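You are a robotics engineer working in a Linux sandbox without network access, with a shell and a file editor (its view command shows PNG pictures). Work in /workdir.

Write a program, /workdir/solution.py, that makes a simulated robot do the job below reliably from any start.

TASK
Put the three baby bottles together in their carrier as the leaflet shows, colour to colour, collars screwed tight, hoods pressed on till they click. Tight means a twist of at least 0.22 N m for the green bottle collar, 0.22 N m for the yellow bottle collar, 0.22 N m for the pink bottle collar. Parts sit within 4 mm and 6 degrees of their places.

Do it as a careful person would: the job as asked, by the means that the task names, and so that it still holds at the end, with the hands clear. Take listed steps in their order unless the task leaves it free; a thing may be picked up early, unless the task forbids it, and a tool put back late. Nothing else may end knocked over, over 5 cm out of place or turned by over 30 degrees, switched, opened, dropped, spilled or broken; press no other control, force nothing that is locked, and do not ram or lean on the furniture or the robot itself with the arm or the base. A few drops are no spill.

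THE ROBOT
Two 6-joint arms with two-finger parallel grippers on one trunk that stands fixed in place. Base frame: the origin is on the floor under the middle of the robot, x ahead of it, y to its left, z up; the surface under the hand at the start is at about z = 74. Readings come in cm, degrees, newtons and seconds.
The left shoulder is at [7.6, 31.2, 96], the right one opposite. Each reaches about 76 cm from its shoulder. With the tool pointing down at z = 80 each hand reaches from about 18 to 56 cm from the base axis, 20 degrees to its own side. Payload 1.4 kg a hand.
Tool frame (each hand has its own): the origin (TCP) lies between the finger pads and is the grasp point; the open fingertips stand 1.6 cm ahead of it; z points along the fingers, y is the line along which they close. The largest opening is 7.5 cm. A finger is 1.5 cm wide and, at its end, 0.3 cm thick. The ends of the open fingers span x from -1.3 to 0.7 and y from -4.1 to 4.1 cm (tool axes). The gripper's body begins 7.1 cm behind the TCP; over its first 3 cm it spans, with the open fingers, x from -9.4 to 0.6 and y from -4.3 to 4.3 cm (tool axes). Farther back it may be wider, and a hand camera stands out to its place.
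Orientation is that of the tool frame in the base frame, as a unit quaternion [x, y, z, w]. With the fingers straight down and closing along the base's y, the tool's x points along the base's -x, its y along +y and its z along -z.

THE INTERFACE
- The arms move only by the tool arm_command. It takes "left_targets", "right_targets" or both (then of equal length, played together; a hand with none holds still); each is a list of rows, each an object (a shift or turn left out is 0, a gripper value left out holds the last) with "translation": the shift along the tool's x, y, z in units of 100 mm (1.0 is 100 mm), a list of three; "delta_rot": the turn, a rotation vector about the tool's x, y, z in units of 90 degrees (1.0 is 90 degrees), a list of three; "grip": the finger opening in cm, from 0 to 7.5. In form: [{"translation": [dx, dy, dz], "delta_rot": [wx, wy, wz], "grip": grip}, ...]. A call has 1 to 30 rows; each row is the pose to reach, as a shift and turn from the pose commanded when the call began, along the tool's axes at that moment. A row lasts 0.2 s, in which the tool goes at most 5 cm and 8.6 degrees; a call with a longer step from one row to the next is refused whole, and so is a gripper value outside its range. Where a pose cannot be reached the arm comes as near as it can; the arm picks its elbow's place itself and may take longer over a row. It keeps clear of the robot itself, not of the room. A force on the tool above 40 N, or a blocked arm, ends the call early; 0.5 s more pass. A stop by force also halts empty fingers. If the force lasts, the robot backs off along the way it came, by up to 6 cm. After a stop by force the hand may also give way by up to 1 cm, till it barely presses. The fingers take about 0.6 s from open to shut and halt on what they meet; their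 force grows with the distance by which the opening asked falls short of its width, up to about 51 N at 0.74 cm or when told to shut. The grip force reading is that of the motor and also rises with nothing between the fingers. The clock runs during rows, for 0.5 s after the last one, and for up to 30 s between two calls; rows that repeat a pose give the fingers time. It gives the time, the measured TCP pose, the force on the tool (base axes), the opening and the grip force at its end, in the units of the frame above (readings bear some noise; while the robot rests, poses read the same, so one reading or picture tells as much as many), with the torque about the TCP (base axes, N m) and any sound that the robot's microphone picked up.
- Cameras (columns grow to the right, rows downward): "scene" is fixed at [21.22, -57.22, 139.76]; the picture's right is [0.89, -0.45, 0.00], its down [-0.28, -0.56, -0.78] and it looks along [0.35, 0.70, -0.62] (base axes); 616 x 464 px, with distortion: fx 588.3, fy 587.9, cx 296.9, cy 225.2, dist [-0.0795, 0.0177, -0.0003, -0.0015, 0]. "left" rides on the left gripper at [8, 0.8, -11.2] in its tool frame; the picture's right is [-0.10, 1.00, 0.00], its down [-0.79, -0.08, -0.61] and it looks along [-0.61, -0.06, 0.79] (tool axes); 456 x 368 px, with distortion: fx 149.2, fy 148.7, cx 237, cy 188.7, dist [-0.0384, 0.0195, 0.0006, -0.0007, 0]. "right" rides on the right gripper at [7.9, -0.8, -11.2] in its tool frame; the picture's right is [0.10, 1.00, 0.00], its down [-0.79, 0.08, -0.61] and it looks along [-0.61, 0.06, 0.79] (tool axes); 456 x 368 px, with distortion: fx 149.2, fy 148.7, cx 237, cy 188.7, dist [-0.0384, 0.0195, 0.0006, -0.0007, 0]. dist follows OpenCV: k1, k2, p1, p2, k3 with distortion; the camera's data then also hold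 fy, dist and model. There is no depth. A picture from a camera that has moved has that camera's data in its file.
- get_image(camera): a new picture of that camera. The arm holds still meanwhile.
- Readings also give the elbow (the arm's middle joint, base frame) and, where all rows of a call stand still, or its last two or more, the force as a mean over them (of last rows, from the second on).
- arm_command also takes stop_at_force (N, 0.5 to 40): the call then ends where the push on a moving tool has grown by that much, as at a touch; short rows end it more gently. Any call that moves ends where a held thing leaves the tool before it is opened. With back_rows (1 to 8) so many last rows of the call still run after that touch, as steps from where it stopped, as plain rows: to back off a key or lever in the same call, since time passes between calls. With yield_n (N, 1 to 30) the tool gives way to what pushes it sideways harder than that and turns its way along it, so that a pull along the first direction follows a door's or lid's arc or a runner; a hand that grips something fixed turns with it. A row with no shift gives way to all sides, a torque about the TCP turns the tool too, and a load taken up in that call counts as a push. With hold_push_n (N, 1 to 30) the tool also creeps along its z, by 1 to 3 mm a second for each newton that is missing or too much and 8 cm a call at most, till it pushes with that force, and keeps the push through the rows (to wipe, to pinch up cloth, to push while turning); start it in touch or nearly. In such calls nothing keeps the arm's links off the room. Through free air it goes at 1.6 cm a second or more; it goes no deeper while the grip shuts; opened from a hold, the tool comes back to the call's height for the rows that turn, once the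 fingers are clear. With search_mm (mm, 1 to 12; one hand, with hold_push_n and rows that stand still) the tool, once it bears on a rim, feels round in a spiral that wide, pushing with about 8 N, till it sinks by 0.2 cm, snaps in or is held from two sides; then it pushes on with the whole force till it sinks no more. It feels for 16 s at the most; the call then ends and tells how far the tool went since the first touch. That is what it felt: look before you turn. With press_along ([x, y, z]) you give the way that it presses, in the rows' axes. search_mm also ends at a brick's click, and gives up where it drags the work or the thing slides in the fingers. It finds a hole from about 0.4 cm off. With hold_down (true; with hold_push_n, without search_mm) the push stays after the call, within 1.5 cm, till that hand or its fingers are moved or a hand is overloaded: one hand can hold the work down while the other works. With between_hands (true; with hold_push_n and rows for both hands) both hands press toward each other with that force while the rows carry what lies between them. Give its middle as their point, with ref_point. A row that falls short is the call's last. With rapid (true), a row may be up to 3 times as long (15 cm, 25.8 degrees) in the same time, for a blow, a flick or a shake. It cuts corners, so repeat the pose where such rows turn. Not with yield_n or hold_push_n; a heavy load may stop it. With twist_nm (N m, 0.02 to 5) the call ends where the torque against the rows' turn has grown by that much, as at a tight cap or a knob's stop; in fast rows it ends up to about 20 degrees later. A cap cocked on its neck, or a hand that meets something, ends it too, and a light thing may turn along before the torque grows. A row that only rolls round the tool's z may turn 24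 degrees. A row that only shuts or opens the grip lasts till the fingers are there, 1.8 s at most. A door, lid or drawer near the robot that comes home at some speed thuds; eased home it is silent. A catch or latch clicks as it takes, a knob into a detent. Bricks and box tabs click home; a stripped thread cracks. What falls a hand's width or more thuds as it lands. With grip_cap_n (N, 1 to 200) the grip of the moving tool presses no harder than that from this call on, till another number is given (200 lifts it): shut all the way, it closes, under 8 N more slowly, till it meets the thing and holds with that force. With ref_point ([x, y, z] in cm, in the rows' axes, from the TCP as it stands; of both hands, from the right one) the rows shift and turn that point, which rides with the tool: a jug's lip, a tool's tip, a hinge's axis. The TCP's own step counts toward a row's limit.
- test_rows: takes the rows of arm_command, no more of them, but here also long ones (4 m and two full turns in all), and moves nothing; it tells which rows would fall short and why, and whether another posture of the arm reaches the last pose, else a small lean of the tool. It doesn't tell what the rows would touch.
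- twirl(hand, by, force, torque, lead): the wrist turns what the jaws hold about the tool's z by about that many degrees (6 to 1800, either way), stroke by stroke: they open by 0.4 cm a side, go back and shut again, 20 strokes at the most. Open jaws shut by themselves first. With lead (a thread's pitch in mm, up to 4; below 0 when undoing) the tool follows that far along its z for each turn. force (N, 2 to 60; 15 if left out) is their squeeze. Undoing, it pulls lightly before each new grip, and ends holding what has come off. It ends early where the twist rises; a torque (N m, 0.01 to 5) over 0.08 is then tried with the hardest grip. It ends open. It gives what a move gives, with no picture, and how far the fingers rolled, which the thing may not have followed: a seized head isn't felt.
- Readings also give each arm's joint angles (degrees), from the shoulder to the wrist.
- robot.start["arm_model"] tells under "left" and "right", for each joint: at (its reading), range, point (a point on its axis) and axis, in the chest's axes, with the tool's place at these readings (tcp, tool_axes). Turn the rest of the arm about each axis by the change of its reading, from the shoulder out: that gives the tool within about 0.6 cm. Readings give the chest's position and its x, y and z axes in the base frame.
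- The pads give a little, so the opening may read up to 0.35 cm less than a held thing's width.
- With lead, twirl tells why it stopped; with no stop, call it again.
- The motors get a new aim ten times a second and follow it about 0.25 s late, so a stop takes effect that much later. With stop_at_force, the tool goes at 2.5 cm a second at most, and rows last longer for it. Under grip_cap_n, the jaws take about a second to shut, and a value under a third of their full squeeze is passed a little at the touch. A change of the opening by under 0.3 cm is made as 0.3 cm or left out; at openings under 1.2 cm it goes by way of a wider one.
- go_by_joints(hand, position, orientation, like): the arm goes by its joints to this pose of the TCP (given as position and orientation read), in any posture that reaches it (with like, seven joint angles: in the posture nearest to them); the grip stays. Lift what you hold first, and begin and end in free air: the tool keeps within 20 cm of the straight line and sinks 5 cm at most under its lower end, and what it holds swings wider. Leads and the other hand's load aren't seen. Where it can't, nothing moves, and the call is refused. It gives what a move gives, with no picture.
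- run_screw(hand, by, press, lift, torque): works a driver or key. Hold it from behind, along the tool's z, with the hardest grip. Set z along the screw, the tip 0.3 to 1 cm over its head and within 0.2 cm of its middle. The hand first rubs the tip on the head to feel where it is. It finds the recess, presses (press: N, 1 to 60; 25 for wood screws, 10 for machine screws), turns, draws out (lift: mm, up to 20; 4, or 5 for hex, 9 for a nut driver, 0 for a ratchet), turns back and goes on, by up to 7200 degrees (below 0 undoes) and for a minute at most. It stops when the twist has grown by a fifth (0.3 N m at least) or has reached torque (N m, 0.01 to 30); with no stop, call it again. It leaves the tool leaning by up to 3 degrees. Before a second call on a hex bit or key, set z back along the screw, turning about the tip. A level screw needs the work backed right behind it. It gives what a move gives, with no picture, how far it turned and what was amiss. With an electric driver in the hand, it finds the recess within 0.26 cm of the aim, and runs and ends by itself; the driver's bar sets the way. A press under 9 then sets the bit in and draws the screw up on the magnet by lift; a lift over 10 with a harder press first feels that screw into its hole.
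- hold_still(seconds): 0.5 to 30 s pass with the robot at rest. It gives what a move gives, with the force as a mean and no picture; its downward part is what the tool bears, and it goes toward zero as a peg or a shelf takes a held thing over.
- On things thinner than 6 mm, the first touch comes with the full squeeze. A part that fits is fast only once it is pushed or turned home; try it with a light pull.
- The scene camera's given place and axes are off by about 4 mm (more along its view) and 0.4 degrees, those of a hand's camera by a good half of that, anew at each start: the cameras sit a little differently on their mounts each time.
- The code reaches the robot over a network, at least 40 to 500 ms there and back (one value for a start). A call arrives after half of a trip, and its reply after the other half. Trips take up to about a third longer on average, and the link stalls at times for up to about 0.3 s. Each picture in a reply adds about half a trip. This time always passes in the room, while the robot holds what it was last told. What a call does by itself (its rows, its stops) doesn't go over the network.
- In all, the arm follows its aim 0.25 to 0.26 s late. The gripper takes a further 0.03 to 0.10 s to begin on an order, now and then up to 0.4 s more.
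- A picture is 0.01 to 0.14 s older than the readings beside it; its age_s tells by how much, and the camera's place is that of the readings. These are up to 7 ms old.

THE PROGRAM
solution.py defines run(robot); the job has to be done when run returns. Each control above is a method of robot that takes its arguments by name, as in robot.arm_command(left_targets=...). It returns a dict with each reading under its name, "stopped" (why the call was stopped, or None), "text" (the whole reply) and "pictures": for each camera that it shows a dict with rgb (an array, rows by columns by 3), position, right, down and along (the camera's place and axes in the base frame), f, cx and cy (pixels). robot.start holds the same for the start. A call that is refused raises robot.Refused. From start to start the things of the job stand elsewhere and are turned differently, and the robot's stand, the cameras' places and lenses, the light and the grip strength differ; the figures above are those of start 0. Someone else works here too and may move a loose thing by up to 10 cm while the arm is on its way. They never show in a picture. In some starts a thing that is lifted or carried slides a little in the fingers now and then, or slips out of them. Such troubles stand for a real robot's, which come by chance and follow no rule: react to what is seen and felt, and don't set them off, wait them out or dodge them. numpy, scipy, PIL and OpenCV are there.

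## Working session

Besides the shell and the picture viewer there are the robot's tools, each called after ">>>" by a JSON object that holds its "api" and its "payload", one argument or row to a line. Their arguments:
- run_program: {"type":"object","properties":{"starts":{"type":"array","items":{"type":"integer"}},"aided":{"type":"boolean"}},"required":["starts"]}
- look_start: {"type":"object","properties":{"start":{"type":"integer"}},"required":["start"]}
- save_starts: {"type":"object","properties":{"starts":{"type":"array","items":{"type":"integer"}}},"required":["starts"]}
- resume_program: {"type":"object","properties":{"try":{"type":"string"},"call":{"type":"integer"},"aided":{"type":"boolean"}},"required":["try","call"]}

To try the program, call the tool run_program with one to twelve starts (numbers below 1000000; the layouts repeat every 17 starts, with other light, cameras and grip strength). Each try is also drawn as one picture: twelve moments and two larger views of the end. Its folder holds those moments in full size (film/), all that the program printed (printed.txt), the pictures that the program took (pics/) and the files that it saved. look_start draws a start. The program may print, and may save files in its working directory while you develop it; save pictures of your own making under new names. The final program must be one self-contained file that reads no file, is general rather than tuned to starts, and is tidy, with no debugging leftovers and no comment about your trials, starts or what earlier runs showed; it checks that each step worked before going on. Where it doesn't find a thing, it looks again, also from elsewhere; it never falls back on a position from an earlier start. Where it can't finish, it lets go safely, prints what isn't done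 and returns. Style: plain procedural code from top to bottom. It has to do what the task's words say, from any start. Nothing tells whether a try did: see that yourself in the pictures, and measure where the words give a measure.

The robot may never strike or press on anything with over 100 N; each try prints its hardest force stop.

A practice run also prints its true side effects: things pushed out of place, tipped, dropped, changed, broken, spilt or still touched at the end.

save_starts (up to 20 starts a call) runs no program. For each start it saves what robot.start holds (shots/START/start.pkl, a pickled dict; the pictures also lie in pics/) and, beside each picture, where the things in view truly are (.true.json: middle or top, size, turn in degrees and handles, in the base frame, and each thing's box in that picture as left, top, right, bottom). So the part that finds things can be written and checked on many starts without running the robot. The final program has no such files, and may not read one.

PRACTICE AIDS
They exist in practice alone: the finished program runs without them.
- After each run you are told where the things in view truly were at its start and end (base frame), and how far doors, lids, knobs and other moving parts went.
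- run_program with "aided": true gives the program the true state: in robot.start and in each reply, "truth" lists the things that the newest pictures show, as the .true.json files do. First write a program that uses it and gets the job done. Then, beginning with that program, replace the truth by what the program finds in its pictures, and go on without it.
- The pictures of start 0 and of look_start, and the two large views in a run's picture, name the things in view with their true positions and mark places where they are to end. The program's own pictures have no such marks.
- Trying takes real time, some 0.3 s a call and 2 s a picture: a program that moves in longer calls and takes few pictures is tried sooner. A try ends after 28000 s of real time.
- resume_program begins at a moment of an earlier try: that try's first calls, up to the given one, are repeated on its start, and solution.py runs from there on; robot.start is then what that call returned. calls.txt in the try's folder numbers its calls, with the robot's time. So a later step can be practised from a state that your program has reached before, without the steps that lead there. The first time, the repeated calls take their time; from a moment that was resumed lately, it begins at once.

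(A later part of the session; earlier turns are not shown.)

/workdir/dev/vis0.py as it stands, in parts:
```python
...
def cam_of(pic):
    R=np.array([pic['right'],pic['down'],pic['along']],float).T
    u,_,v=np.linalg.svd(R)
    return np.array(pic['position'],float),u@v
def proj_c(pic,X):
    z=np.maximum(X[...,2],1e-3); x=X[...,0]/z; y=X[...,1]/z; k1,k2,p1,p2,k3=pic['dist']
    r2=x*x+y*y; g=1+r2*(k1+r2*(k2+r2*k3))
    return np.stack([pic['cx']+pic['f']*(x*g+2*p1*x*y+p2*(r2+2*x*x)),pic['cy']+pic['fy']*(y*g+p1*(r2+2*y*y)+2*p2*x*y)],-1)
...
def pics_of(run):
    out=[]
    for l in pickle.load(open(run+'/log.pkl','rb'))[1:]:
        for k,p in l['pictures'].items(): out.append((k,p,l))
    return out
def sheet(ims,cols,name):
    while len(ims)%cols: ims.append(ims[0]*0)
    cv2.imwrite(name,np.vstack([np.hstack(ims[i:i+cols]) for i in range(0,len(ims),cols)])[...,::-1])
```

```bash
cd /workdir; cat dev/kin.py dev/rob.py dev/vis0.py
```

```text
import numpy as np
from scipy.spatial.transform import Rotation as Rot
SIDE={'left':1.0,'right':-1.0}
LIM=np.array([[-148,173],[-88,118],[2,175],[-88,88],[2,178],[-118,118]],float)
def rz(a):
    c,s=np.cos(np.radians(a)),np.sin(np.radians(a)); return np.array([[c,-s,0],[s,c,0],[0,0,1]])
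def ry(a):
    c,s=np.cos(np.radians(a)),np.sin(np.radians(a)); return np.array([[c,0,s],[0,1,0],[-s,0,c]])
def rx(a):
    c,s=np.cos(np.radians(a)),np.sin(np.radians(a)); return np.array([[1,0,0],[0,c,-s],[0,s,c]])
def chain(hand,q):
    s=SIDE[hand]
    R1=rz(-s*q[0]); B=np.array([6,30*s,96.0]); S=B+R1@[2,0,0]
    E=S+R1@ry(q[1])@[0,0,26.4]
    F=E+R1@ry(q[1]+q[2]-13.76)@[0,0,25.222]
    R4=R1@ry(q[1]+q[2]+q[3]); W=F+R4@[0,0,7.4]
    R5=R4@rx(-s*(q[4]-90)); R=R5@rz(-s*q[5])
    p=W+R@[4.4,0,16.63]
    pts=np.array([B,S,E,F,W,W]); axes=np.array([[0,0,-s],R1[:,1],R1[:,1],R1[:,1],-s*R4[:,0],-s*R[:,2]])
    return p,R,pts,axes
def fk(hand,q): return chain(hand,q)[:2]
def ik(hand,p,R):
    s=SIDE[hand]
    W=np.asarray(p)-R@[4.4,0,16.63]-[6,30*s,96.0]
    a=np.degrees(np.arctan2(W[1],W[0])); M=rz(-a)@R
    pitch=np.degrees(np.arctan2(M[0,2],M[2,2]))%360
    side=np.degrees(np.arcsin(np.clip(-M[1,2],-1,1)))
    N=rx(-side)@ry(-pitch)@M; roll=np.degrees(np.arctan2(N[1,0],N[0,0]))
    r=np.hypot(W[0],W[1])-2-7.4*np.sin(np.radians(pitch)); z=W[2]-7.4*np.cos(np.radians(pitch))
    d=np.hypot(r,z); c=(d*d-26.4**2-25.222**2)/(2*26.4*25.222)
    if abs(c)>1: return None
    e=np.arccos(c); q2=np.degrees(np.arctan2(r,z)-np.arctan2(25.222*np.sin(e),26.4+25.222*np.cos(e))); q3=np.degrees(e)+13.76
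    return np.array([-s*a,q2,q3,pitch-q2-q3,90-s*side,-s*roll])
def tool(yaw,lean=0.0,side=0.0):
    return rz(yaw)@ry(180-lean)@rx(side)
def margin(q):
    if q is None: return -99
    return min((q-LIM[:,0]).min(),(LIM[:,1]-q).min(),q[2]-13.76-15)
import numpy as np, pickle, os
from kin import *
np.set_printoptions(precision=2,suppress=True,linewidth=170)
class Rob:
    def __init__(s,robot):
        s.r=robot; s.last=robot.start; s.log=[robot.start]; s.cmd={h:s.pose(h) for h in SIDE}; s.n=0
    def pose(s,h,rep=None):
        rep=rep or s.last
        return np.array(rep[h+'_position'],float),Rot.from_quat(rep[h+'_orientation']).as_matrix()
    def call(s,name,**k):
        s.last=getattr(s.r,name)(**k); s.n+=1; s.last['call']=(name,k,s.n); s.last['cmd']=dict(s.cmd); s.log.append(s.last); return s.last
    def rows(s,h,poses,grip=None):
        p0,R0=s.cmd[h]; out=[]
        for p,R in poses:
            row={'translation':(R0.T@(p-p0)/10).tolist(),'delta_rot':(np.degrees(Rot.from_matrix(R0.T@R).as_rotvec())/90).tolist()}
            if grip is not None: row['grip']=grip
            out.append(row)
        return out
    def line(s,h,p,R,v=4.0,w=7.5):
        p0,R0=s.cmd[h]; rv=Rot.from_matrix(R@R0.T).as_rotvec()
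        n=max(1,int(np.ceil(max(np.linalg.norm(p-p0)/v,np.degrees(np.linalg.norm(rv))/w))))
        return [(p0+(p-p0)*t,Rot.from_rotvec(rv*t).as_matrix()@R0) for t in np.arange(1,n+1)/n]
    def play(s,h,poses,grip=None,**k):
        for i in range(0,len(poses),30):
            part=poses[i:i+30]; rows=s.rows(h,part,grip); s.cmd[h]=part[-1]
            rep=s.call('arm_command',**{h+'_targets':rows},**k)
            if rep['stopped']:
                print('STOPPED',rep['stopped']); s.cmd[h]=s.pose(h); break
        return rep
    def move(s,h,p,R=None,grip=None,v=4.0,w=7.5,**k):
        R=s.cmd[h][1] if R is None else R
        return s.play(h,s.line(h,np.array(p,float),R,v,w),grip,**k)
    def err(s,h,p=None,R=None):
        if p is None: p,R=s.cmd[h]
        pm,Rm=s.pose(h); return pm-p,np.degrees(Rot.from_matrix(Rm@R.T).as_rotvec())
    def show(s,h,tag=''):
        e,w=s.err(h); L=s.last
        print(s.n,tag,'t',L['time_s'],'pos',np.array(L[h+'_position']),'err',e,w,'F',np.array(L[h+'_wrist_force']),'T',np.array(L[h+'_torque']),'op',L[h+'_opening'],L[h+'_grip_force'],list(L['pictures']) or '',L['stopped'] or '')
    def save(s,name='log.pkl'):
        pickle.dump(s.log,open(name,'wb'))
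    def pic(s,cam):
        keep=s.last; rep=s.call('get_image',camera=cam); rep['reading']={k:v for k,v in keep.items() if k not in('pictures','reading')}; s.last=keep; s.truth=rep.get('truth'); return rep['pictures'][cam]
    def jmove(s,h,p,R,grip=None,step=5.0,**k):
        q0=ik(h,*s.cmd[h]); q1=ik(h,np.array(p,float),R)
        assert margin(q1)>-8,(p,q1)
        n=1
        while True:
            P=[fk(h,q0+(q1-q0)*i/n) for i in range(n+1)]
            if all(np.linalg.norm(a[0]-b[0])<4 and np.degrees(Rot.from_matrix(a[1].T@b[1]).magnitude())<8 for a,b in zip(P,P[1:])): break
            n+=1
        return s.play(h,P[1:],grip,**k)
import numpy as np, cv2, pickle
from kin import *
def cam_of(pic):
    R=np.array([pic['right'],pic['down'],pic['along']],float).T
    u,_,v=np.linalg.svd(R)
    return np.array(pic['position'],float),u@v
def proj_c(pic,X):
    z=np.maximum(X[...,2],1e-3); x=X[...,0]/z; y=X[...,1]/z; k1,k2,p1,p2,k3=pic['dist']
    r2=x*x+y*y; g=1+r2*(k1+r2*(k2+r2*k3))
    return np.stack([pic['cx']+pic['f']*(x*g+2*p1*x*y+p2*(r2+2*x*x)),pic['cy']+pic['fy']*(y*g+p1*(r2+2*y*y)+2*p2*x*y)],-1)
def proj(pic,cam,P): return proj_c(pic,(P-cam[0])@cam[1])
def facing(pic,cam,c,span,n=400):
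    a=np.array(c,float)-cam[0]; a/=np.linalg.norm(a); r=np.cross(a,[0,0,1]); r/=np.linalg.norm(r); d=np.cross(a,r)
    g=(np.arange(n)-(n-1)/2)/n*span
    P=np.array(c)+g[None,:,None]*r+g[:,None,None]*d
    uv=proj(pic,cam,P).astype(np.float32)
    return cv2.remap(pic['rgb'],uv[...,0],uv[...,1],cv2.INTER_CUBIC)
def pics_of(run):
    out=[]
    for l in pickle.load(open(run+'/log.pkl','rb'))[1:]:
        for k,p in l['pictures'].items(): out.append((k,p,l))
    return out
def sheet(ims,cols,name):
    while len(ims)%cols: ims.append(ims[0]*0)
    cv2.imwrite(name,np.vstack([np.hstack(ims[i:i+cols]) for i in range(0,len(ims),cols)])[...,::-1])
```

```bash
cd /workdir; cat dev/vis1.py dev/aid.py dev/cal2.py
```

```text
import numpy as np, cv2
from vis0 import *
TABLE=74.0
PROF={
 'collar':[(0,0),(2.34,0),(2.33,1.85),(2.08,1.95),(2.05,2.35),(1.8,2.6),(0,2.6)],
 'hood':[(0,0),(2.27,0),(2.26,1.95),(2.11,3.3),(1.65,4.0),(0,4.0)],
 'teat':[(0,0),(1.72,0),(1.74,.5),(1.2,.6),(1.15,1.6),(.62,2.7),(.58,3.85),(.38,4.15),(0,4.15)],
 'vent':[(0,0),(.4,0),(.5,5.4),(1.21,6.5),(1.3,7.7),(1.72,8.6),(1.74,9),(0,9)],
 'bottle':[(0,0),(2.3,0),(2.68,.4),(2.68,8.0),(0,8.0)],
 'ring':[(0,2.8),(3.22,2.8),(3.26,3.8),(0,3.8)],
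}
PROF={k:np.array(v,float) for k,v in PROF.items()}
def unit(v): return v/np.maximum(np.linalg.norm(v,axis=-1,keepdims=True),1e-9)
def frame_for(base,axis,eye):
    d=eye-base; h=d@axis; e=d-h*axis; rho=np.linalg.norm(e)+1e-6; e=e/rho
    return rho,h,np.array([e,np.cross(axis,e),axis])
def outline(prof,base,axis,eye,step):
    rho,h,F=frame_for(base,axis,eye)
    d=np.diff(prof,axis=0); nr,nz=d[:,1],-d[:,0]
    k=(prof[:-1,0]*nr-nz*(h-prof[:-1,1]))/(np.maximum(nr,1e-6)*rho)
    phi=np.arccos(np.clip(k,-1,1)); rows=[]
    for i in range(len(d)):
        if abs(k[i])<1:
            n=max(1,int(round(np.hypot(*d[i])/step))); t=(np.arange(n)+.5)/n
            rows.append(np.c_[prof[i]+t[:,None]*d[i],np.full(n,phi[i]),np.tile(np.r_[unit(d[i]),0],(n,1)),i+t])
        if i+1<len(d) and phi[i+1]>phi[i]:
            n=int(round((phi[i+1]-phi[i])*prof[i+1,0]/step))
            if n: rows.append(np.c_[np.tile(prof[i+1],(n,1)),phi[i]+(phi[i+1]-phi[i])*(np.arange(n)+.5)/n,np.tile([0,0,1,i+1],(n,1))])
    r,z,f,dr,dz,df,s=np.vstack(rows).T
    X=np.c_[r*np.cos(f),r*np.sin(f),z]; T=np.c_[dr*np.cos(f)-df*np.sin(f),dr*np.sin(f)+df*np.cos(f),dz]
    N=unit(np.cross(X-[rho,0,h],T))
    m=[1,-1,1]
    return base+np.vstack([X,X*m])@F,np.vstack([N,N*m])@F,np.r_[s,s]
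def circle(r,z,base,axis,eye,step,lo=0,hi=np.pi):
    rho,h,F=frame_for(base,axis,eye); n=max(2,int(round((hi-lo)*r/step))); f=lo+(hi-lo)*(np.arange(n)+.5)/n; f=np.r_[f,-f]
    X=np.c_[r*np.cos(f),r*np.sin(f),0*f+z]; T=np.c_[-np.sin(f),np.cos(f),0*f]
    N=unit(np.cross(X-[rho,0,h],T))*np.sign(h-z)
    return base+X@F,N@F
def hits(prof,base,axis,eye,X):
    """distance along the rays eye->X to a solid of revolution (inf where missed)"""
    D=unit(X-eye); o=eye-base; oz=o@axis; dz=D@axis; op=o-oz*axis; dp=D-dz[:,None]*axis
    a=np.maximum((dp*dp).sum(1),1e-9); b=dp@op; R=prof[:,0].max(); disc=b*b-a*(op@op-R*R); out=np.full(len(X),np.inf)
    dz=np.where(abs(dz)<1e-6,1e-6,dz); ta,tb=(prof[0,1]-oz)/dz,(prof[-1,1]-oz)/dz; sq=np.sqrt(np.maximum(disc,0))
    t0=np.maximum(np.maximum((-b-sq)/a,np.minimum(ta,tb)),0); t1=np.minimum((-b+sq)/a,np.maximum(ta,tb)); i=np.flatnonzero((disc>0)&(t1>t0))
    if len(i):
        t=t0[i,None]+(t1-t0)[i,None]*np.linspace(.01,.99,24)
        ins=op@op+2*b[i,None]*t+a[i,None]*t*t<np.interp(oz+dz[i,None]*t,prof[1:-1,1],prof[1:-1,0])**2
        out[i]=np.where(ins,t,np.inf).min(1)
    return out
def chroma(c):
    l=np.log(c+8.0); return np.stack([l[...,0]-l[...,1],l[...,2]-l[...,1]],-1)
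def truth_objs(truth):
    out=[]
    for t in truth:
        n=t['name']; c=np.array(t['centre'],float); col=n.split()[0]
        if 'carrier' in n:
            d=rz(t['yaw'])[:,0]
            for k,cc in zip((-1,0,1),('green','yellow','pink')): out.append(dict(kind='ring',col=cc,base=np.r_[(c+k*PITCH*d)[:2],TABLE],axis=np.array([0,0,1.])))
            continue
        if n.split()[-1] not in ('bottle','teat','tube','collar','hood'): continue
        kind=n.split()[-1].replace('tube','vent'); col={'vent':'blue','teat':'white'}.get(col,col)
        out.append(dict(kind=kind,col=col,base=np.r_[c[:2],t['foot_top_z'][0]],axis=np.array([0,0,1.]),tilt=t.get('tilt')))
    return out
PITCH=8.0
def all_truth(start):
    import json
    T={}
    for c in ['scene','left','right']:
        for t in json.load(open(f'/workdir/shots/{start%17}/pics/000_{c}.true.json'))['things']: T[(t['name'],tuple(t['centre']))]=t
    return list(T.values())
def draw(pic,cam,objs,s=3,extra=()):
    im=cv2.resize(pic['rgb'],None,fx=s,fy=s,interpolation=cv2.INTER_CUBIC)
    def dots(X,c):
        X=X[((X-cam[0])@cam[1])[:,2]>1]
        for u,v in (proj(pic,cam,X)+.5)*s-.5:
            if abs(u)<1e4 and abs(v)<1e4: cv2.circle(im,(int(round(u)),int(round(v))),1,c,-1)
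    for o in objs:
        X,N,_=outline(PROF[o['kind']],o['base'],o['axis'],cam[0],.3); dots(X,(255,255,255))
    for X,c in extra: dots(X,c)
    return im
def ramp(x,a,b): return np.clip((x-a)/(b-a),0,1)
def classify(pic):
    im=pic['rgb'].astype(np.float32); sm=cv2.GaussianBlur(im,(0,0),.6); ch=chroma(sm)
    w=(ch[...,0]>.1)&(ch[...,0]<.55)&(ch[...,1]<-.22)&(ch[...,1]>-.7)&(sm[...,1]>60)
    a,b=np.moveaxis(ch-np.median(ch[w],0),-1,0); v=sm.max(-1)/np.median(sm[w][:,1]); lit=ramp(v,.2,.35)
    M={'green':ramp(-a,.28,.5)*ramp(b+.35*a,-.05,-.2)*lit,
       'pink':ramp(b+.5*a,.28,.45)*ramp(a,-.14,0)*ramp(b,.12,.3)*lit,
       'yellow':ramp(-b-.6*a,.15,.42)*ramp(a,-.42,-.3)*ramp(v,.3,.5),
       'blue':ramp(-a,.35,.55)*ramp(b+.2*a,.25,.42)*lit,
       'white':ramp(b-a,.15,.34)*ramp(np.hypot(a+.16,b-.29),.36,.24)*ramp(v,.62,.85),
       'dark':ramp(v,.72,.58)*ramp(np.hypot(a+.18,b-.33),.3,.2)}
    pic['im']=im; pic['maps']={k:m.astype(np.float32) for k,m in M.items()}
    return pic
RING_IN=2.85; HOLE=1.2
def contour(o,eye,step):
    k=o['kind']; P=PROF[k]; b,a=o['base'],o['axis']
    X,N,s=outline(P,b,a,eye,step)
    keep=np.isinf(hits(P,b,a,eye,X+.08*N))
    if k=='bottle': keep&=s<len(P)-2
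    if k=='vent': keep&=s>2.2
    X,N,s=X[keep],N[keep],s[keep]; ex=[]
    rho,h,_=frame_for(b,a,eye)
    if k=='bottle' and rho>3.5:
        x,n=circle(P[-2,0],P[-2,1],b,a,eye,step,0,.85*np.arccos(P[-2,0]/rho)); ex.append((x,-n,20))
    if k=='collar' and h>P[-1,1]+.25*rho:
        x,n=circle(HOLE,P[-1,1],b,a,eye,step,0,1.5); ex.append((x,-n,20))
    if k=='ring':
        x,n=circle(RING_IN,P[-1,1],b,a,eye,step,0,1.3); ex.append((x,-n,20))
        if h>.5*rho: x,n=circle(RING_IN,P[0,1],b,a,eye,step,1.9,np.pi); ex.append((x,-n,21))
    for x,n,t in ex: X=np.vstack([X,x]); N=np.vstack([N,n]); s=np.r_[s,np.full(len(x),t)]
    return X,N,s
GLASS=np.array([(0,0),(2.7,0),(2.7,8),(1.8,9.5),(1.8,11.2),(0,11.2)])
def visible(pic,cam,o,objs,step=None):
    eye=cam[0]; dist=np.linalg.norm(o['base']-eye)
    X,N,s=contour(o,eye,step or max(.2,2*dist/pic['f']))
    C=(X-eye)@cam[1]; uv=proj_c(pic,C); H,W=pic['rgb'].shape[:2]
    ok=(C[:,2]>.45*np.linalg.norm(C,axis=1))&(uv[:,0]>4)&(uv[:,0]<W-5)&(uv[:,1]>4)&(uv[:,1]<H-5)
    X,N,s=X[ok],N[ok],s[ok]; ok=np.ones(len(X),bool); d=np.linalg.norm(X-eye,axis=1)
    if len(X):
      for p in objs:
        if p is o or p['kind']=='ring': continue
        t=hits((GLASS if p['kind']=='bottle' else PROF[p['kind']])*[1.08,1],p['base'],p['axis'],eye,X)
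        ok&=(t>d) if p['col']!=o['col'] else np.isinf(t)
    return X[ok],N[ok],s[ok]
def sample(img,uv):
    uv=uv.astype(np.float32); return cv2.remap(img,uv[...,0],uv[...,1],cv2.INTER_LINEAR,borderMode=cv2.BORDER_REPLICATE)
def measure(pic,cam,col,X,N,reach):
    """offset (cm, along N) of the seen edge, its weight, cm per pixel"""
    uv=proj(pic,cam,X); du=(proj(pic,cam,X+.02*N)-uv)/.02; scale=1/np.linalg.norm(du,axis=1); du=du*scale[:,None]
    t=np.arange(-reach-2,reach+2.01,.5); S=sample(pic['maps'][col],uv[:,None]+t[None,:,None]*du[:,None])
    c=np.cumsum(S,1); step=((c[:,3:-5]-np.c_[np.zeros(len(c)),c[:,:-9]])-(c[:,8:]-c[:,4:-4]))/4; t=t[4:-4]
    i=np.argmax(step*(1-.4*(t/reach)**2),1); q=step[np.arange(len(i)),i]; t0=t[i]
    g=np.arange(-2.25,2.3,.5)
    for _ in range(2):
        Cc=sample(pic['im'],uv[:,None]+(t0[:,None]+g)[...,None]*du[:,None]); F=Cc[:,:2].mean(1); B=Cc[:,-2:].mean(1); d=F-B
        d=d-.7*unit(F+B)*(d*unit(F+B)).sum(1,keepdims=True)
        al=((Cc[:,2:-2]-B[:,None])*d[:,None]).sum(2)/np.maximum(((F-B)*d).sum(1),1)[:,None]
        t0=t0+np.clip((np.clip(al,-.15,1.15).sum(1)-3)*.5,-1,1)
    dark=sample(pic['maps']['dark'],uv[:,None]+(t0[:,None]+np.array([2.,3.]))[...,None]*du[:,None]).max(1)
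    w=ramp(q,.25,.55)*ramp(np.linalg.norm(d,axis=1),4,14)*(dark<.5)
    return t0*scale,w,scale
def fit_cam(pic,objs,cam=None,ranges=(14,10,6,4,3,2,2),prior=(1.0,5.0)):
    cam0=cam_of(pic); cam=cam or cam0
    for reach in ranges:
        rows=[]
        for j,o in enumerate(objs):
            X,N,s=visible(pic,cam,o,objs)
            if len(X)<4: continue
            d,w,sc=measure(pic,cam,o['col'],X,N,reach); rows.append((X,N,d,w,sc,s,np.full(len(X),j)))
        X,N,d,w,sc,s,J=[np.concatenate(z) for z in zip(*rows)]
        A=-np.c_[N,np.cross(X-cam[0],N)]/sc[:,None]; r=d/sc
        P=np.diag([prior[0]**-2]*3+[np.radians(prior[1])**-2]*3); x0=np.r_[cam[0]-cam0[0],Rot.from_matrix(cam[1]@cam0[1].T).as_rotvec()]; x=np.zeros(6)
        for it in range(6):
            e=r-A@x; ww=w/(1+(e/max(.5,reach/(3+it)))**2); H=A.T@(A*ww[:,None])+P; x=np.linalg.solve(H,A.T@(ww*r)-P@x0)
        cam=(cam[0]+x[:3],Rot.from_rotvec(x[3:]).as_matrix()@cam[1])
    e=r-A@x
    return cam,dict(X=X,N=N,e=e,w=w,sc=sc,s=s,J=J,d=d,cov=np.linalg.inv(H))
from rob import *
from vis1 import *
UP=np.array([0,0,1.])
class Aid(Rob):
    def __init__(s,robot):
        super().__init__(robot); s.corr={h:(np.zeros(3),np.eye(3)) for h in SIDE}; s.truth=robot.start.get('truth'); s.held={h:None for h in SIDE}
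    def true(s,h):
        p,R=s.pose(h); dp,dR=s.corr[h]; return p+dp,dR@R
    def look(s,h,quiet=False):
        pic=classify(s.pic(h)); p,R=s.pose(h); c0=cam_of(pic); pt,_=s.true(h); dp,dR=s.corr[h]
        objs=[o for o in truth_objs(s.truth) if not o.get('tilt') and (o['base'][2]<75.0 and (s.held[h] is None or np.linalg.norm((o['base']-pt)[:2])>1.5) or o['kind']=='ring')]
        cam,I=fit_cam(pic,objs,(pt+dR@(c0[0]-p),dR@c0[1]),(12,8,5,3,2,2))
        dR=cam[1]@c0[1].T; s.corr[h]=(cam[0]+dR@(p-c0[0])-p,dR); g=I['w']>.5
        if not quiet: print('  look',s.n,h,s.corr[h][0],np.degrees(Rot.from_matrix(dR).as_rotvec()),g.sum(),np.median(abs(I['e'][g])).round(2))
        pic['cam']=cam; del pic['im'],pic['maps']
        return pic
    def toread(s,h,p,R):
        dp,dR=s.corr[h]; return np.array(p,float)-dp,dR.T@R
    def go(s,h,p,R,**k):
        return s.jmove(h,*s.toread(h,p,R),**k)
    def lin(s,h,p,R,**k):
        return s.move(h,*s.toread(h,p,R),**k)
    def servo(s,h,p,R,tol=.08,n=10,gain=.7,**k):
        pd,Rd=s.toread(h,p,R); hist=[]
        for i in range(n):
            e,w=s.err(h,pd,Rd); hist.append(round(float(np.linalg.norm(e)),2))
            if np.linalg.norm(e)<tol and np.linalg.norm(w)<1.2: break
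            pc,Rc=s.cmd[h]
            s.move(h,pc-gain*e,Rot.from_rotvec(-gain*np.radians(w)*(np.linalg.norm(w)>.8)).as_matrix()@Rc,v=1.0,**k)
        print('  servo',hist,np.linalg.norm(w).round(1))
    def shift(s,h,d,v=.5,**k):
        return s.move(h,s.cmd[h][0]+np.array(d,float),v=v,**k)
    def grip(s,h,g,n=1,**k):
        return s.play(h,[s.cmd[h]]*n,grip=g,**k)
    def find(s,name,near=None):
        T=[t for t in s.truth if name in t['name']]
        return min(T,key=lambda t:np.linalg.norm(np.array(t['centre'][:2])-near[:2])) if near is not None else T[0]
    def tell(s,*names):
        for t in s.truth:
            if any(n in t['name'] for n in names): print('   T',t['name'],t['centre'],'yaw',t['yaw'],'tilt',t['tilt'],t['foot_top_z'],{k:v for k,v in t.items() if k not in('name','centre','yaw','tilt','foot_top_z','size','box')} or '')
    def said(s):
        print('   >',[x for x in s.last['text'].split('\n') if not x.startswith(('time_s','left_','right_','chest','left j','right j'))])
def pick(r,h,xy,z,R,opening,force,hover=6):
    r.go(h,np.r_[xy,z+hover],R,grip=opening); r.look(h,1)
    r.lin(h,np.r_[xy,z+hover/2],R,v=1); r.look(h,1); r.servo(h,np.r_[xy,z+hover/2],R,.15)
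    r.shift(h,[0,0,-hover/2]); r.look(h,1); r.servo(h,np.r_[xy,z],R,.1)
    r.grip(h,0,grip_cap_n=force); r.show(h,'grip'); r.held[h]=1
def side_view(r,h,c,yaw,lean=50,back=15):
    R=tool(yaw,lean); cam=np.array(c)-rz(yaw)@[back,0,0]
    p=cam-R@[8,0,-11.2]; r.jmove(h,p,R); r.pic(h)
def tellnear(r,xy,d=3):
    for t in r.truth:
        if np.linalg.norm(np.array(t['centre'][:2])-xy[:2])<d or 'carrier' in t['name']: print('   T',t['name'][:14],t['centre'],'yaw',t['yaw'],'tilt',t['tilt'],t['foot_top_z'],{k:v for k,v in t.items() if k not in('name','centre','yaw','tilt','foot_top_z','size','box')} or '')
def align(r,h,name,b,z,n=6,tol=.12):
    for i in range(n):
        r.pic(h); v=r.find(name,np.array(b)); e=np.r_[np.array(b[:2])-v['centre'][:2],z-v['foot_top_z'][0]]
        print('  align',e,v['tilt'])
        if np.abs(e[:2]).max()<tol and abs(e[2])<.25: break
        r.shift(h,e*(.8 if np.linalg.norm(e)<1 else 1),v=1)
def resync(r,h): r.cmd[h]=r.pose(h)
import sys,time; sys.path.insert(0,'dev')
from vis1 import *
np.set_printoptions(precision=2,suppress=True,linewidth=200)
D=pickle.load(open('dev/cal.pkl','rb'))
def feats(h,d,prev,model):
    p,R,pts,ax=chain(h,d['q']); J=np.vstack([np.cross(ax,p-pts).T,ax.T*57.3])/57.3
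    cols=[]
    if 'off' in model: cols+=list(J.T)
    if 'tool' in model: cols+=[np.r_[R[:,i],0,0,0] for i in range(3)]+[np.r_[0,0,0,R[:,i]] for i in range(3)]
    if 'base' in model: cols+=list(np.eye(6))
    com=p-R@[3.5,0,11]; g=np.array([0,0,-1.])
    tau=np.array([np.cross(com-pts[j],g)@ax[j] for j in range(6)]); tau[1]+=1.2*np.cross(pts[3]-pts[1],g)@ax[1]+1.2*np.cross(pts[2]-pts[1],g)@ax[1]; tau[2]+=1.2*np.cross(pts[3]-pts[2],g)@ax[2]
    if 'flex' in model: cols+=[J[:,j]*tau[j]/(50 if j<3 else 5) for j in (1,2,3,4)]
    if 'dir' in model: cols+=list((J*np.sign(d['q']-prev)).T)
    if 'rotonly' in model: cols+=[np.r_[0,0,0,ax[j]] for j in (0,1,4)]
    if 'rflex' in model: cols+=[np.r_[0,0,0,ax[j]]*tau[j]/(50 if j<3 else 5) for j in (1,2,3,4)]
    if 'sin' in model: cols+=[J[:,j]*f(np.radians(d['q'][j])) for j in range(6) for f in (np.sin,np.cos)]
    return np.array(cols).T
for model in ['off','tool','off tool','off tool flex','off tool flex dir','off tool rotonly','off tool rotonly rflex','off tool rotonly rflex flex','off tool rotonly rflex flex dir','off tool base flex dir sin']:
    res=[];xs=[]
    for key,L in D.items():
        h=key[1];A=[];b=[];prev=L[0]['q']
        for d in L:
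            dR=d['cam'][1]@d['c0'][1].T; w=np.degrees(Rot.from_matrix(dR).as_rotvec()); dp=d['cam'][0]+dR@(d['p']-d['c0'][0])-d['p']
            if d['mad']<.55 and d['n']>250: A.append(feats(h,d,prev,model)); b.append(np.r_[dp,w])
            prev=d['q']
        W=np.array([1/.05]*3+[1/.15]*3); A=np.array(A);b=np.array(b); Aw=(A*W[:,None]).reshape(-1,A.shape[2]); bw=(b*W).ravel()
        x=np.linalg.solve(Aw.T@Aw+np.eye(A.shape[2])/2**2,Aw.T@bw); res.append((b-A@x).std(0)); xs.append(x)
        if model=='off': print(key,len(b),'mean',b.mean(0),'std',b.std(0))
    print(model.ljust(36),np.mean(res,0))
    if model in('off tool rotonly rflex flex dir',): print(np.array(xs).round(1))
```

```bash
cd /workdir; cat > dev/mosaic.py <<'E'
import sys; sys.path.insert(0,'/workdir/dev')
from vis1 import *
def topdown(pic,cam,z=74.,res=.25):
    xs=np.arange(90,5,-res); ys=np.arange(75,-60,-res)
    P=np.stack([*np.meshgrid(xs,ys,indexing='ij'),np.full((len(xs),len(ys)),z)],-1)
    C=(P-cam[0])@cam[1]; uv=proj_c(pic,C).astype(np.float32)
    im=cv2.remap(pic['rgb'],uv[...,0],uv[...,1],cv2.INTER_LINEAR)
    im[C[...,2]<.45*np.linalg.norm(C,axis=-1)]=0
    return im
if __name__=='__main__':
    run=sys.argv[1]; P=pics_of(run)
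    ims=[cv2.resize(p['rgb'],(456,368)) for k,p,l in P]
    sheet(ims,4,'view/a.png')
    sheet([topdown(p,cam_of(p),res=.3) for k,p,l in P],4,'view/b.png')
E
python dev/mosaic.py runs/029_start7; python -c "
import pickle
L=pickle.load(open('runs/029_start7/log.pkl','rb'))
T={}
for l in L:
    for t in l.get('truth') or []: T[(t['name'],tuple(t['centre']))]=t
for t in T.values(): print({k:v for k,v in t.items() if k!='box'})
"
```

```text
{'name': 'bottle carrier', 'centre': [53.0, 10.0, 75.9], 'size': [24.5, 8.2, 3.8], 'yaw': -90.0, 'tilt': 0, 'foot_top_z': [74.0, 77.8]}
{'name': 'green sleeved bottle', 'centre': [38.1, 32.1, 79.6], 'size': [5.4, 5.4, 11.2], 'yaw': -151.0, 'tilt': 0, 'foot_top_z': [74.0, 85.2]}
{'name': 'vent tube', 'centre': [49.5, 38.5, 79.3], 'size': [3.5, 3.5, 9.0], 'yaw': -107.0, 'tilt': 0, 'foot_top_z': [74.8, 83.8]}
{'name': 'teat', 'centre': [34.8, 19.1, 76.1], 'size': [3.5, 3.5, 4.2], 'yaw': -100.0, 'tilt': 0, 'foot_top_z': [74.0, 78.2]}
{'name': 'yellow sleeved bottle', 'centre': [46.5, 53.3, 79.6], 'size': [5.4, 5.4, 11.2], 'yaw': 154.0, 'tilt': 0, 'foot_top_z': [74.0, 85.2]}
{'name': 'vent tube', 'centre': [55.7, 36.6, 79.3], 'size': [3.5, 3.5, 9.0], 'yaw': -107.0, 'tilt': 0, 'foot_top_z': [74.8, 83.8]}
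{'name': 'teat', 'centre': [67.4, -17.8, 76.1], 'size': [3.5, 3.5, 4.2], 'yaw': -175.0, 'tilt': 0, 'foot_top_z': [74.0, 78.2]}
{'name': 'pink sleeved bottle', 'centre': [62.7, 23.7, 79.6], 'size': [5.4, 5.4, 11.2], 'yaw': -89.0, 'tilt': 0, 'foot_top_z': [74.0, 85.2]}
{'name': 'vent tube', 'centre': [62.0, 34.7, 79.3], 'size': [3.5, 3.5, 9.0], 'yaw': -107.0, 'tilt': 0, 'foot_top_z': [74.8, 83.8]}
{'name': 'teat', 'centre': [63.6, 10.5, 76.1], 'size': [3.5, 3.5, 4.2], 'yaw': 88.0, 'tilt': 0, 'foot_top_z': [74.0, 78.2]}
{'name': 'green bottle collar', 'centre': [38.2, 5.0, 75.3], 'size': [4.7, 4.7, 2.6], 'yaw': 7.0, 'tilt': 0, 'foot_top_z': [74.0, 76.6]}
{'name': 'green bottle hood', 'centre': [62.7, 3.1, 76.0], 'size': [4.6, 4.6, 4.0], 'yaw': -113.0, 'tilt': 0, 'foot_top_z': [74.0, 78.0]}
{'name': 'yellow bottle collar', 'centre': [42.1, -11.0, 75.3], 'size': [4.7, 4.7, 2.6], 'yaw': -4.0, 'tilt': 0, 'foot_top_z': [74.0, 76.6]}
{'name': 'yellow bottle hood', 'centre': [50.7, -19.9, 76.0], 'size': [4.6, 4.6, 4.0], 'yaw': 115.0, 'tilt': 0, 'foot_top_z': [74.0, 78.0]}
{'name': 'pink bottle collar', 'centre': [57.1, -9.3, 75.3], 'size': [4.7, 4.7, 2.6], 'yaw': 73.0, 'tilt': 0, 'foot_top_z': [74.0, 76.6]}
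{'name': 'pink bottle hood', 'centre': [40.0, -3.6, 76.0], 'size': [4.6, 4.6, 4.0], 'yaw': -45.0, 'tilt': 0, 'foot_top_z': [74.0, 78.0]}
```

View /workdir/view/a.png

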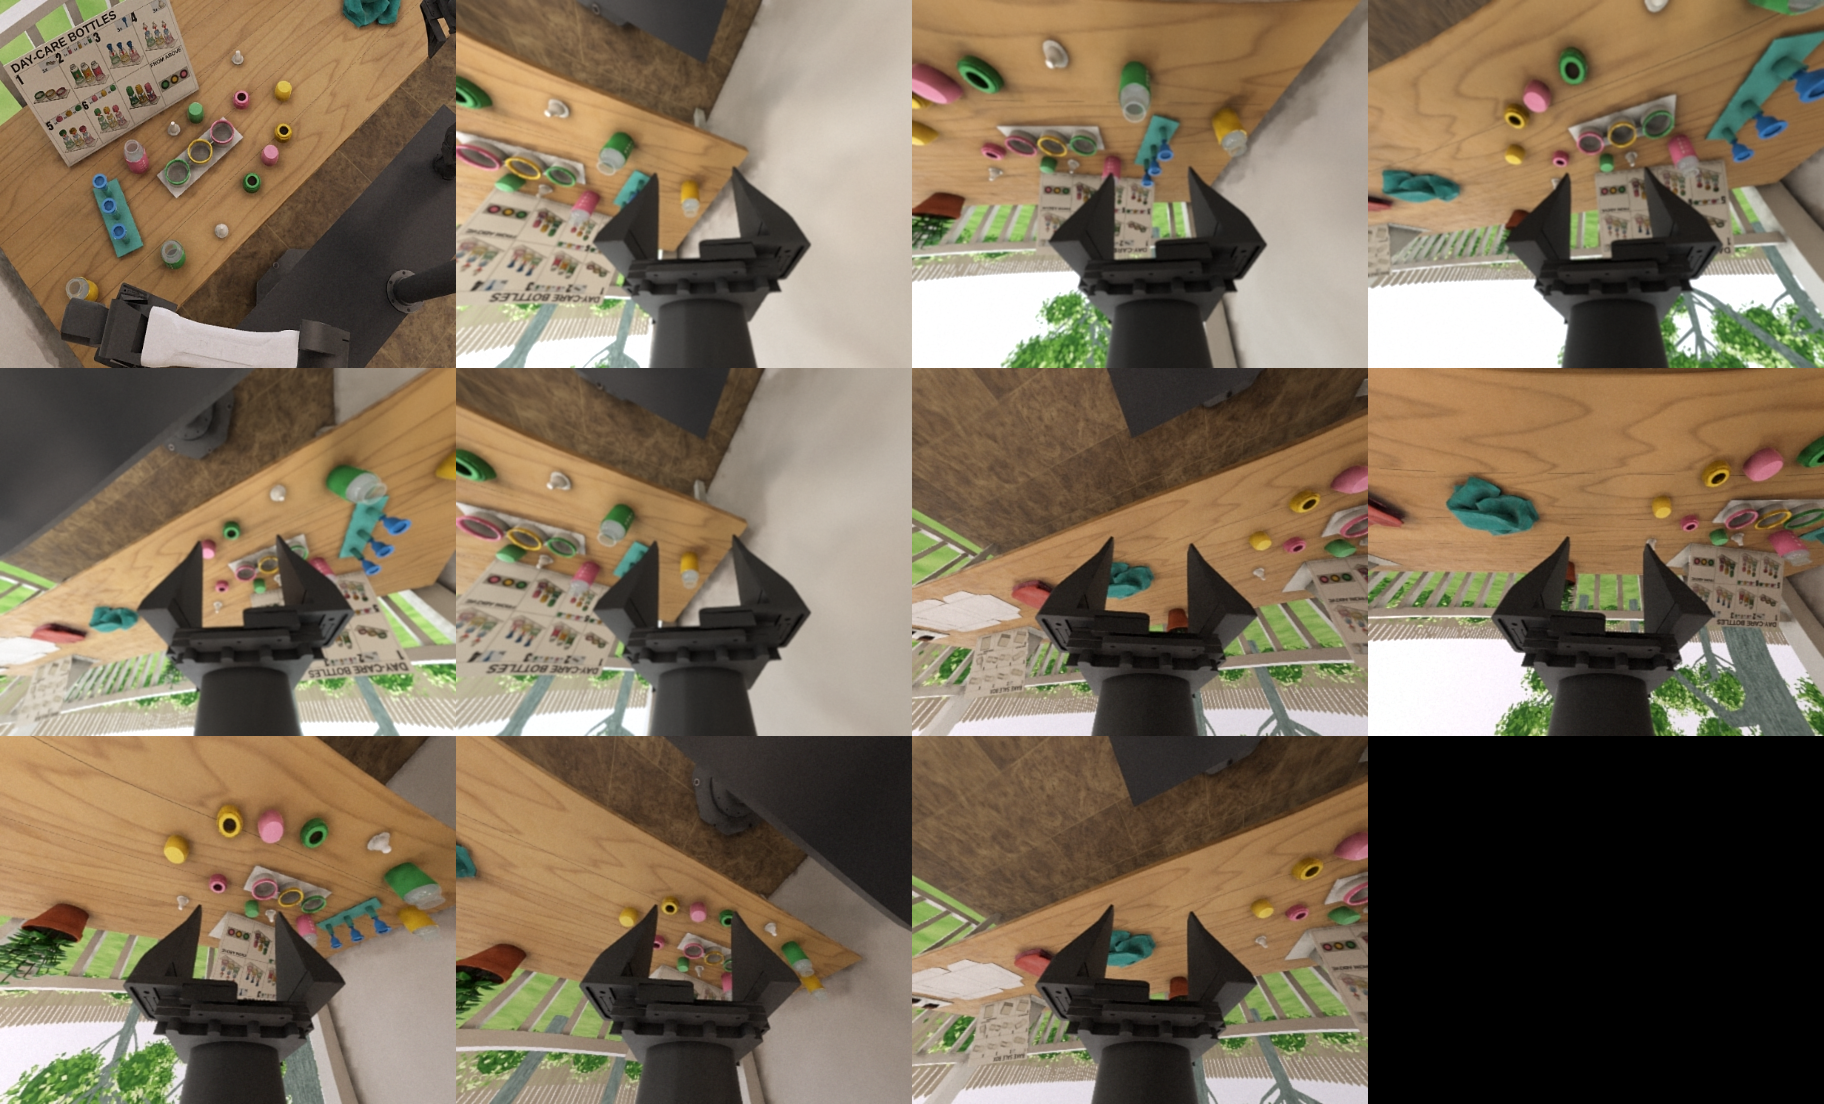

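View /workdir/view/b.png

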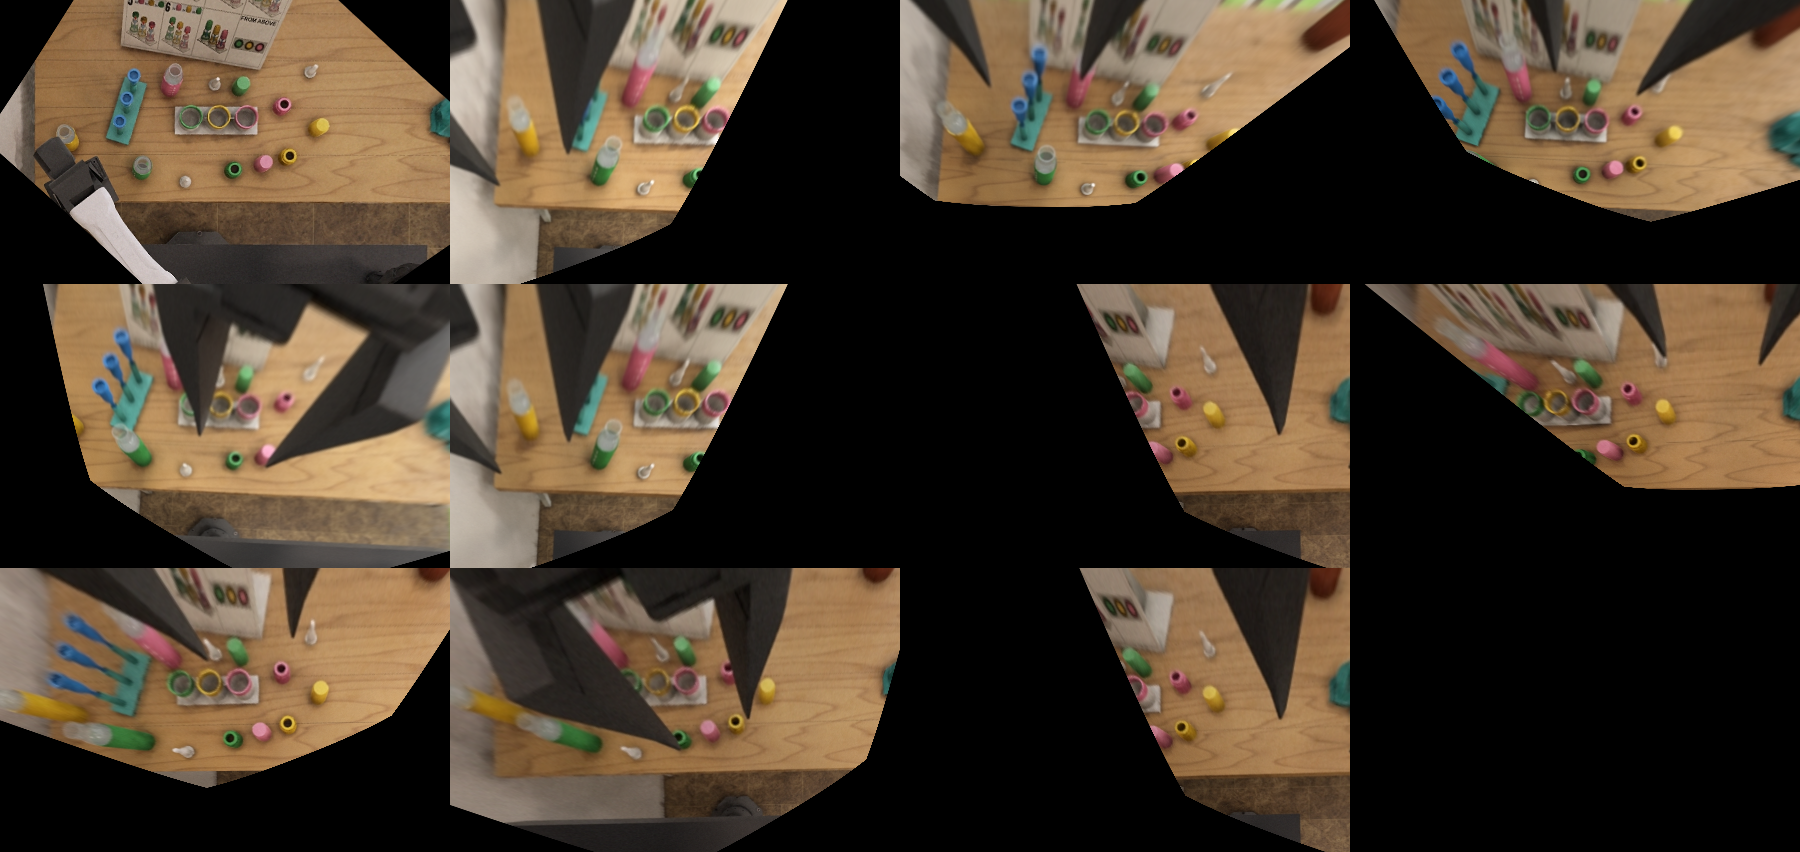

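```bash
cd /workdir; python - <<'E'
import sys; sys.path.insert(0,'dev')
from vis1 import *
ims=[]
for s in range(17):
    st=pickle.load(open(f'shots/{s}/start.pkl','rb')); im=cv2.resize(st['pictures']['scene']['rgb'],(400,301),interpolation=cv2.INTER_AREA); cv2.putText(im,str(s),(5,25),0,.8,(255,0,0),2); ims.append(im)
sheet(ims,5,'view/c.png')
E
```

```text
(no output)
```

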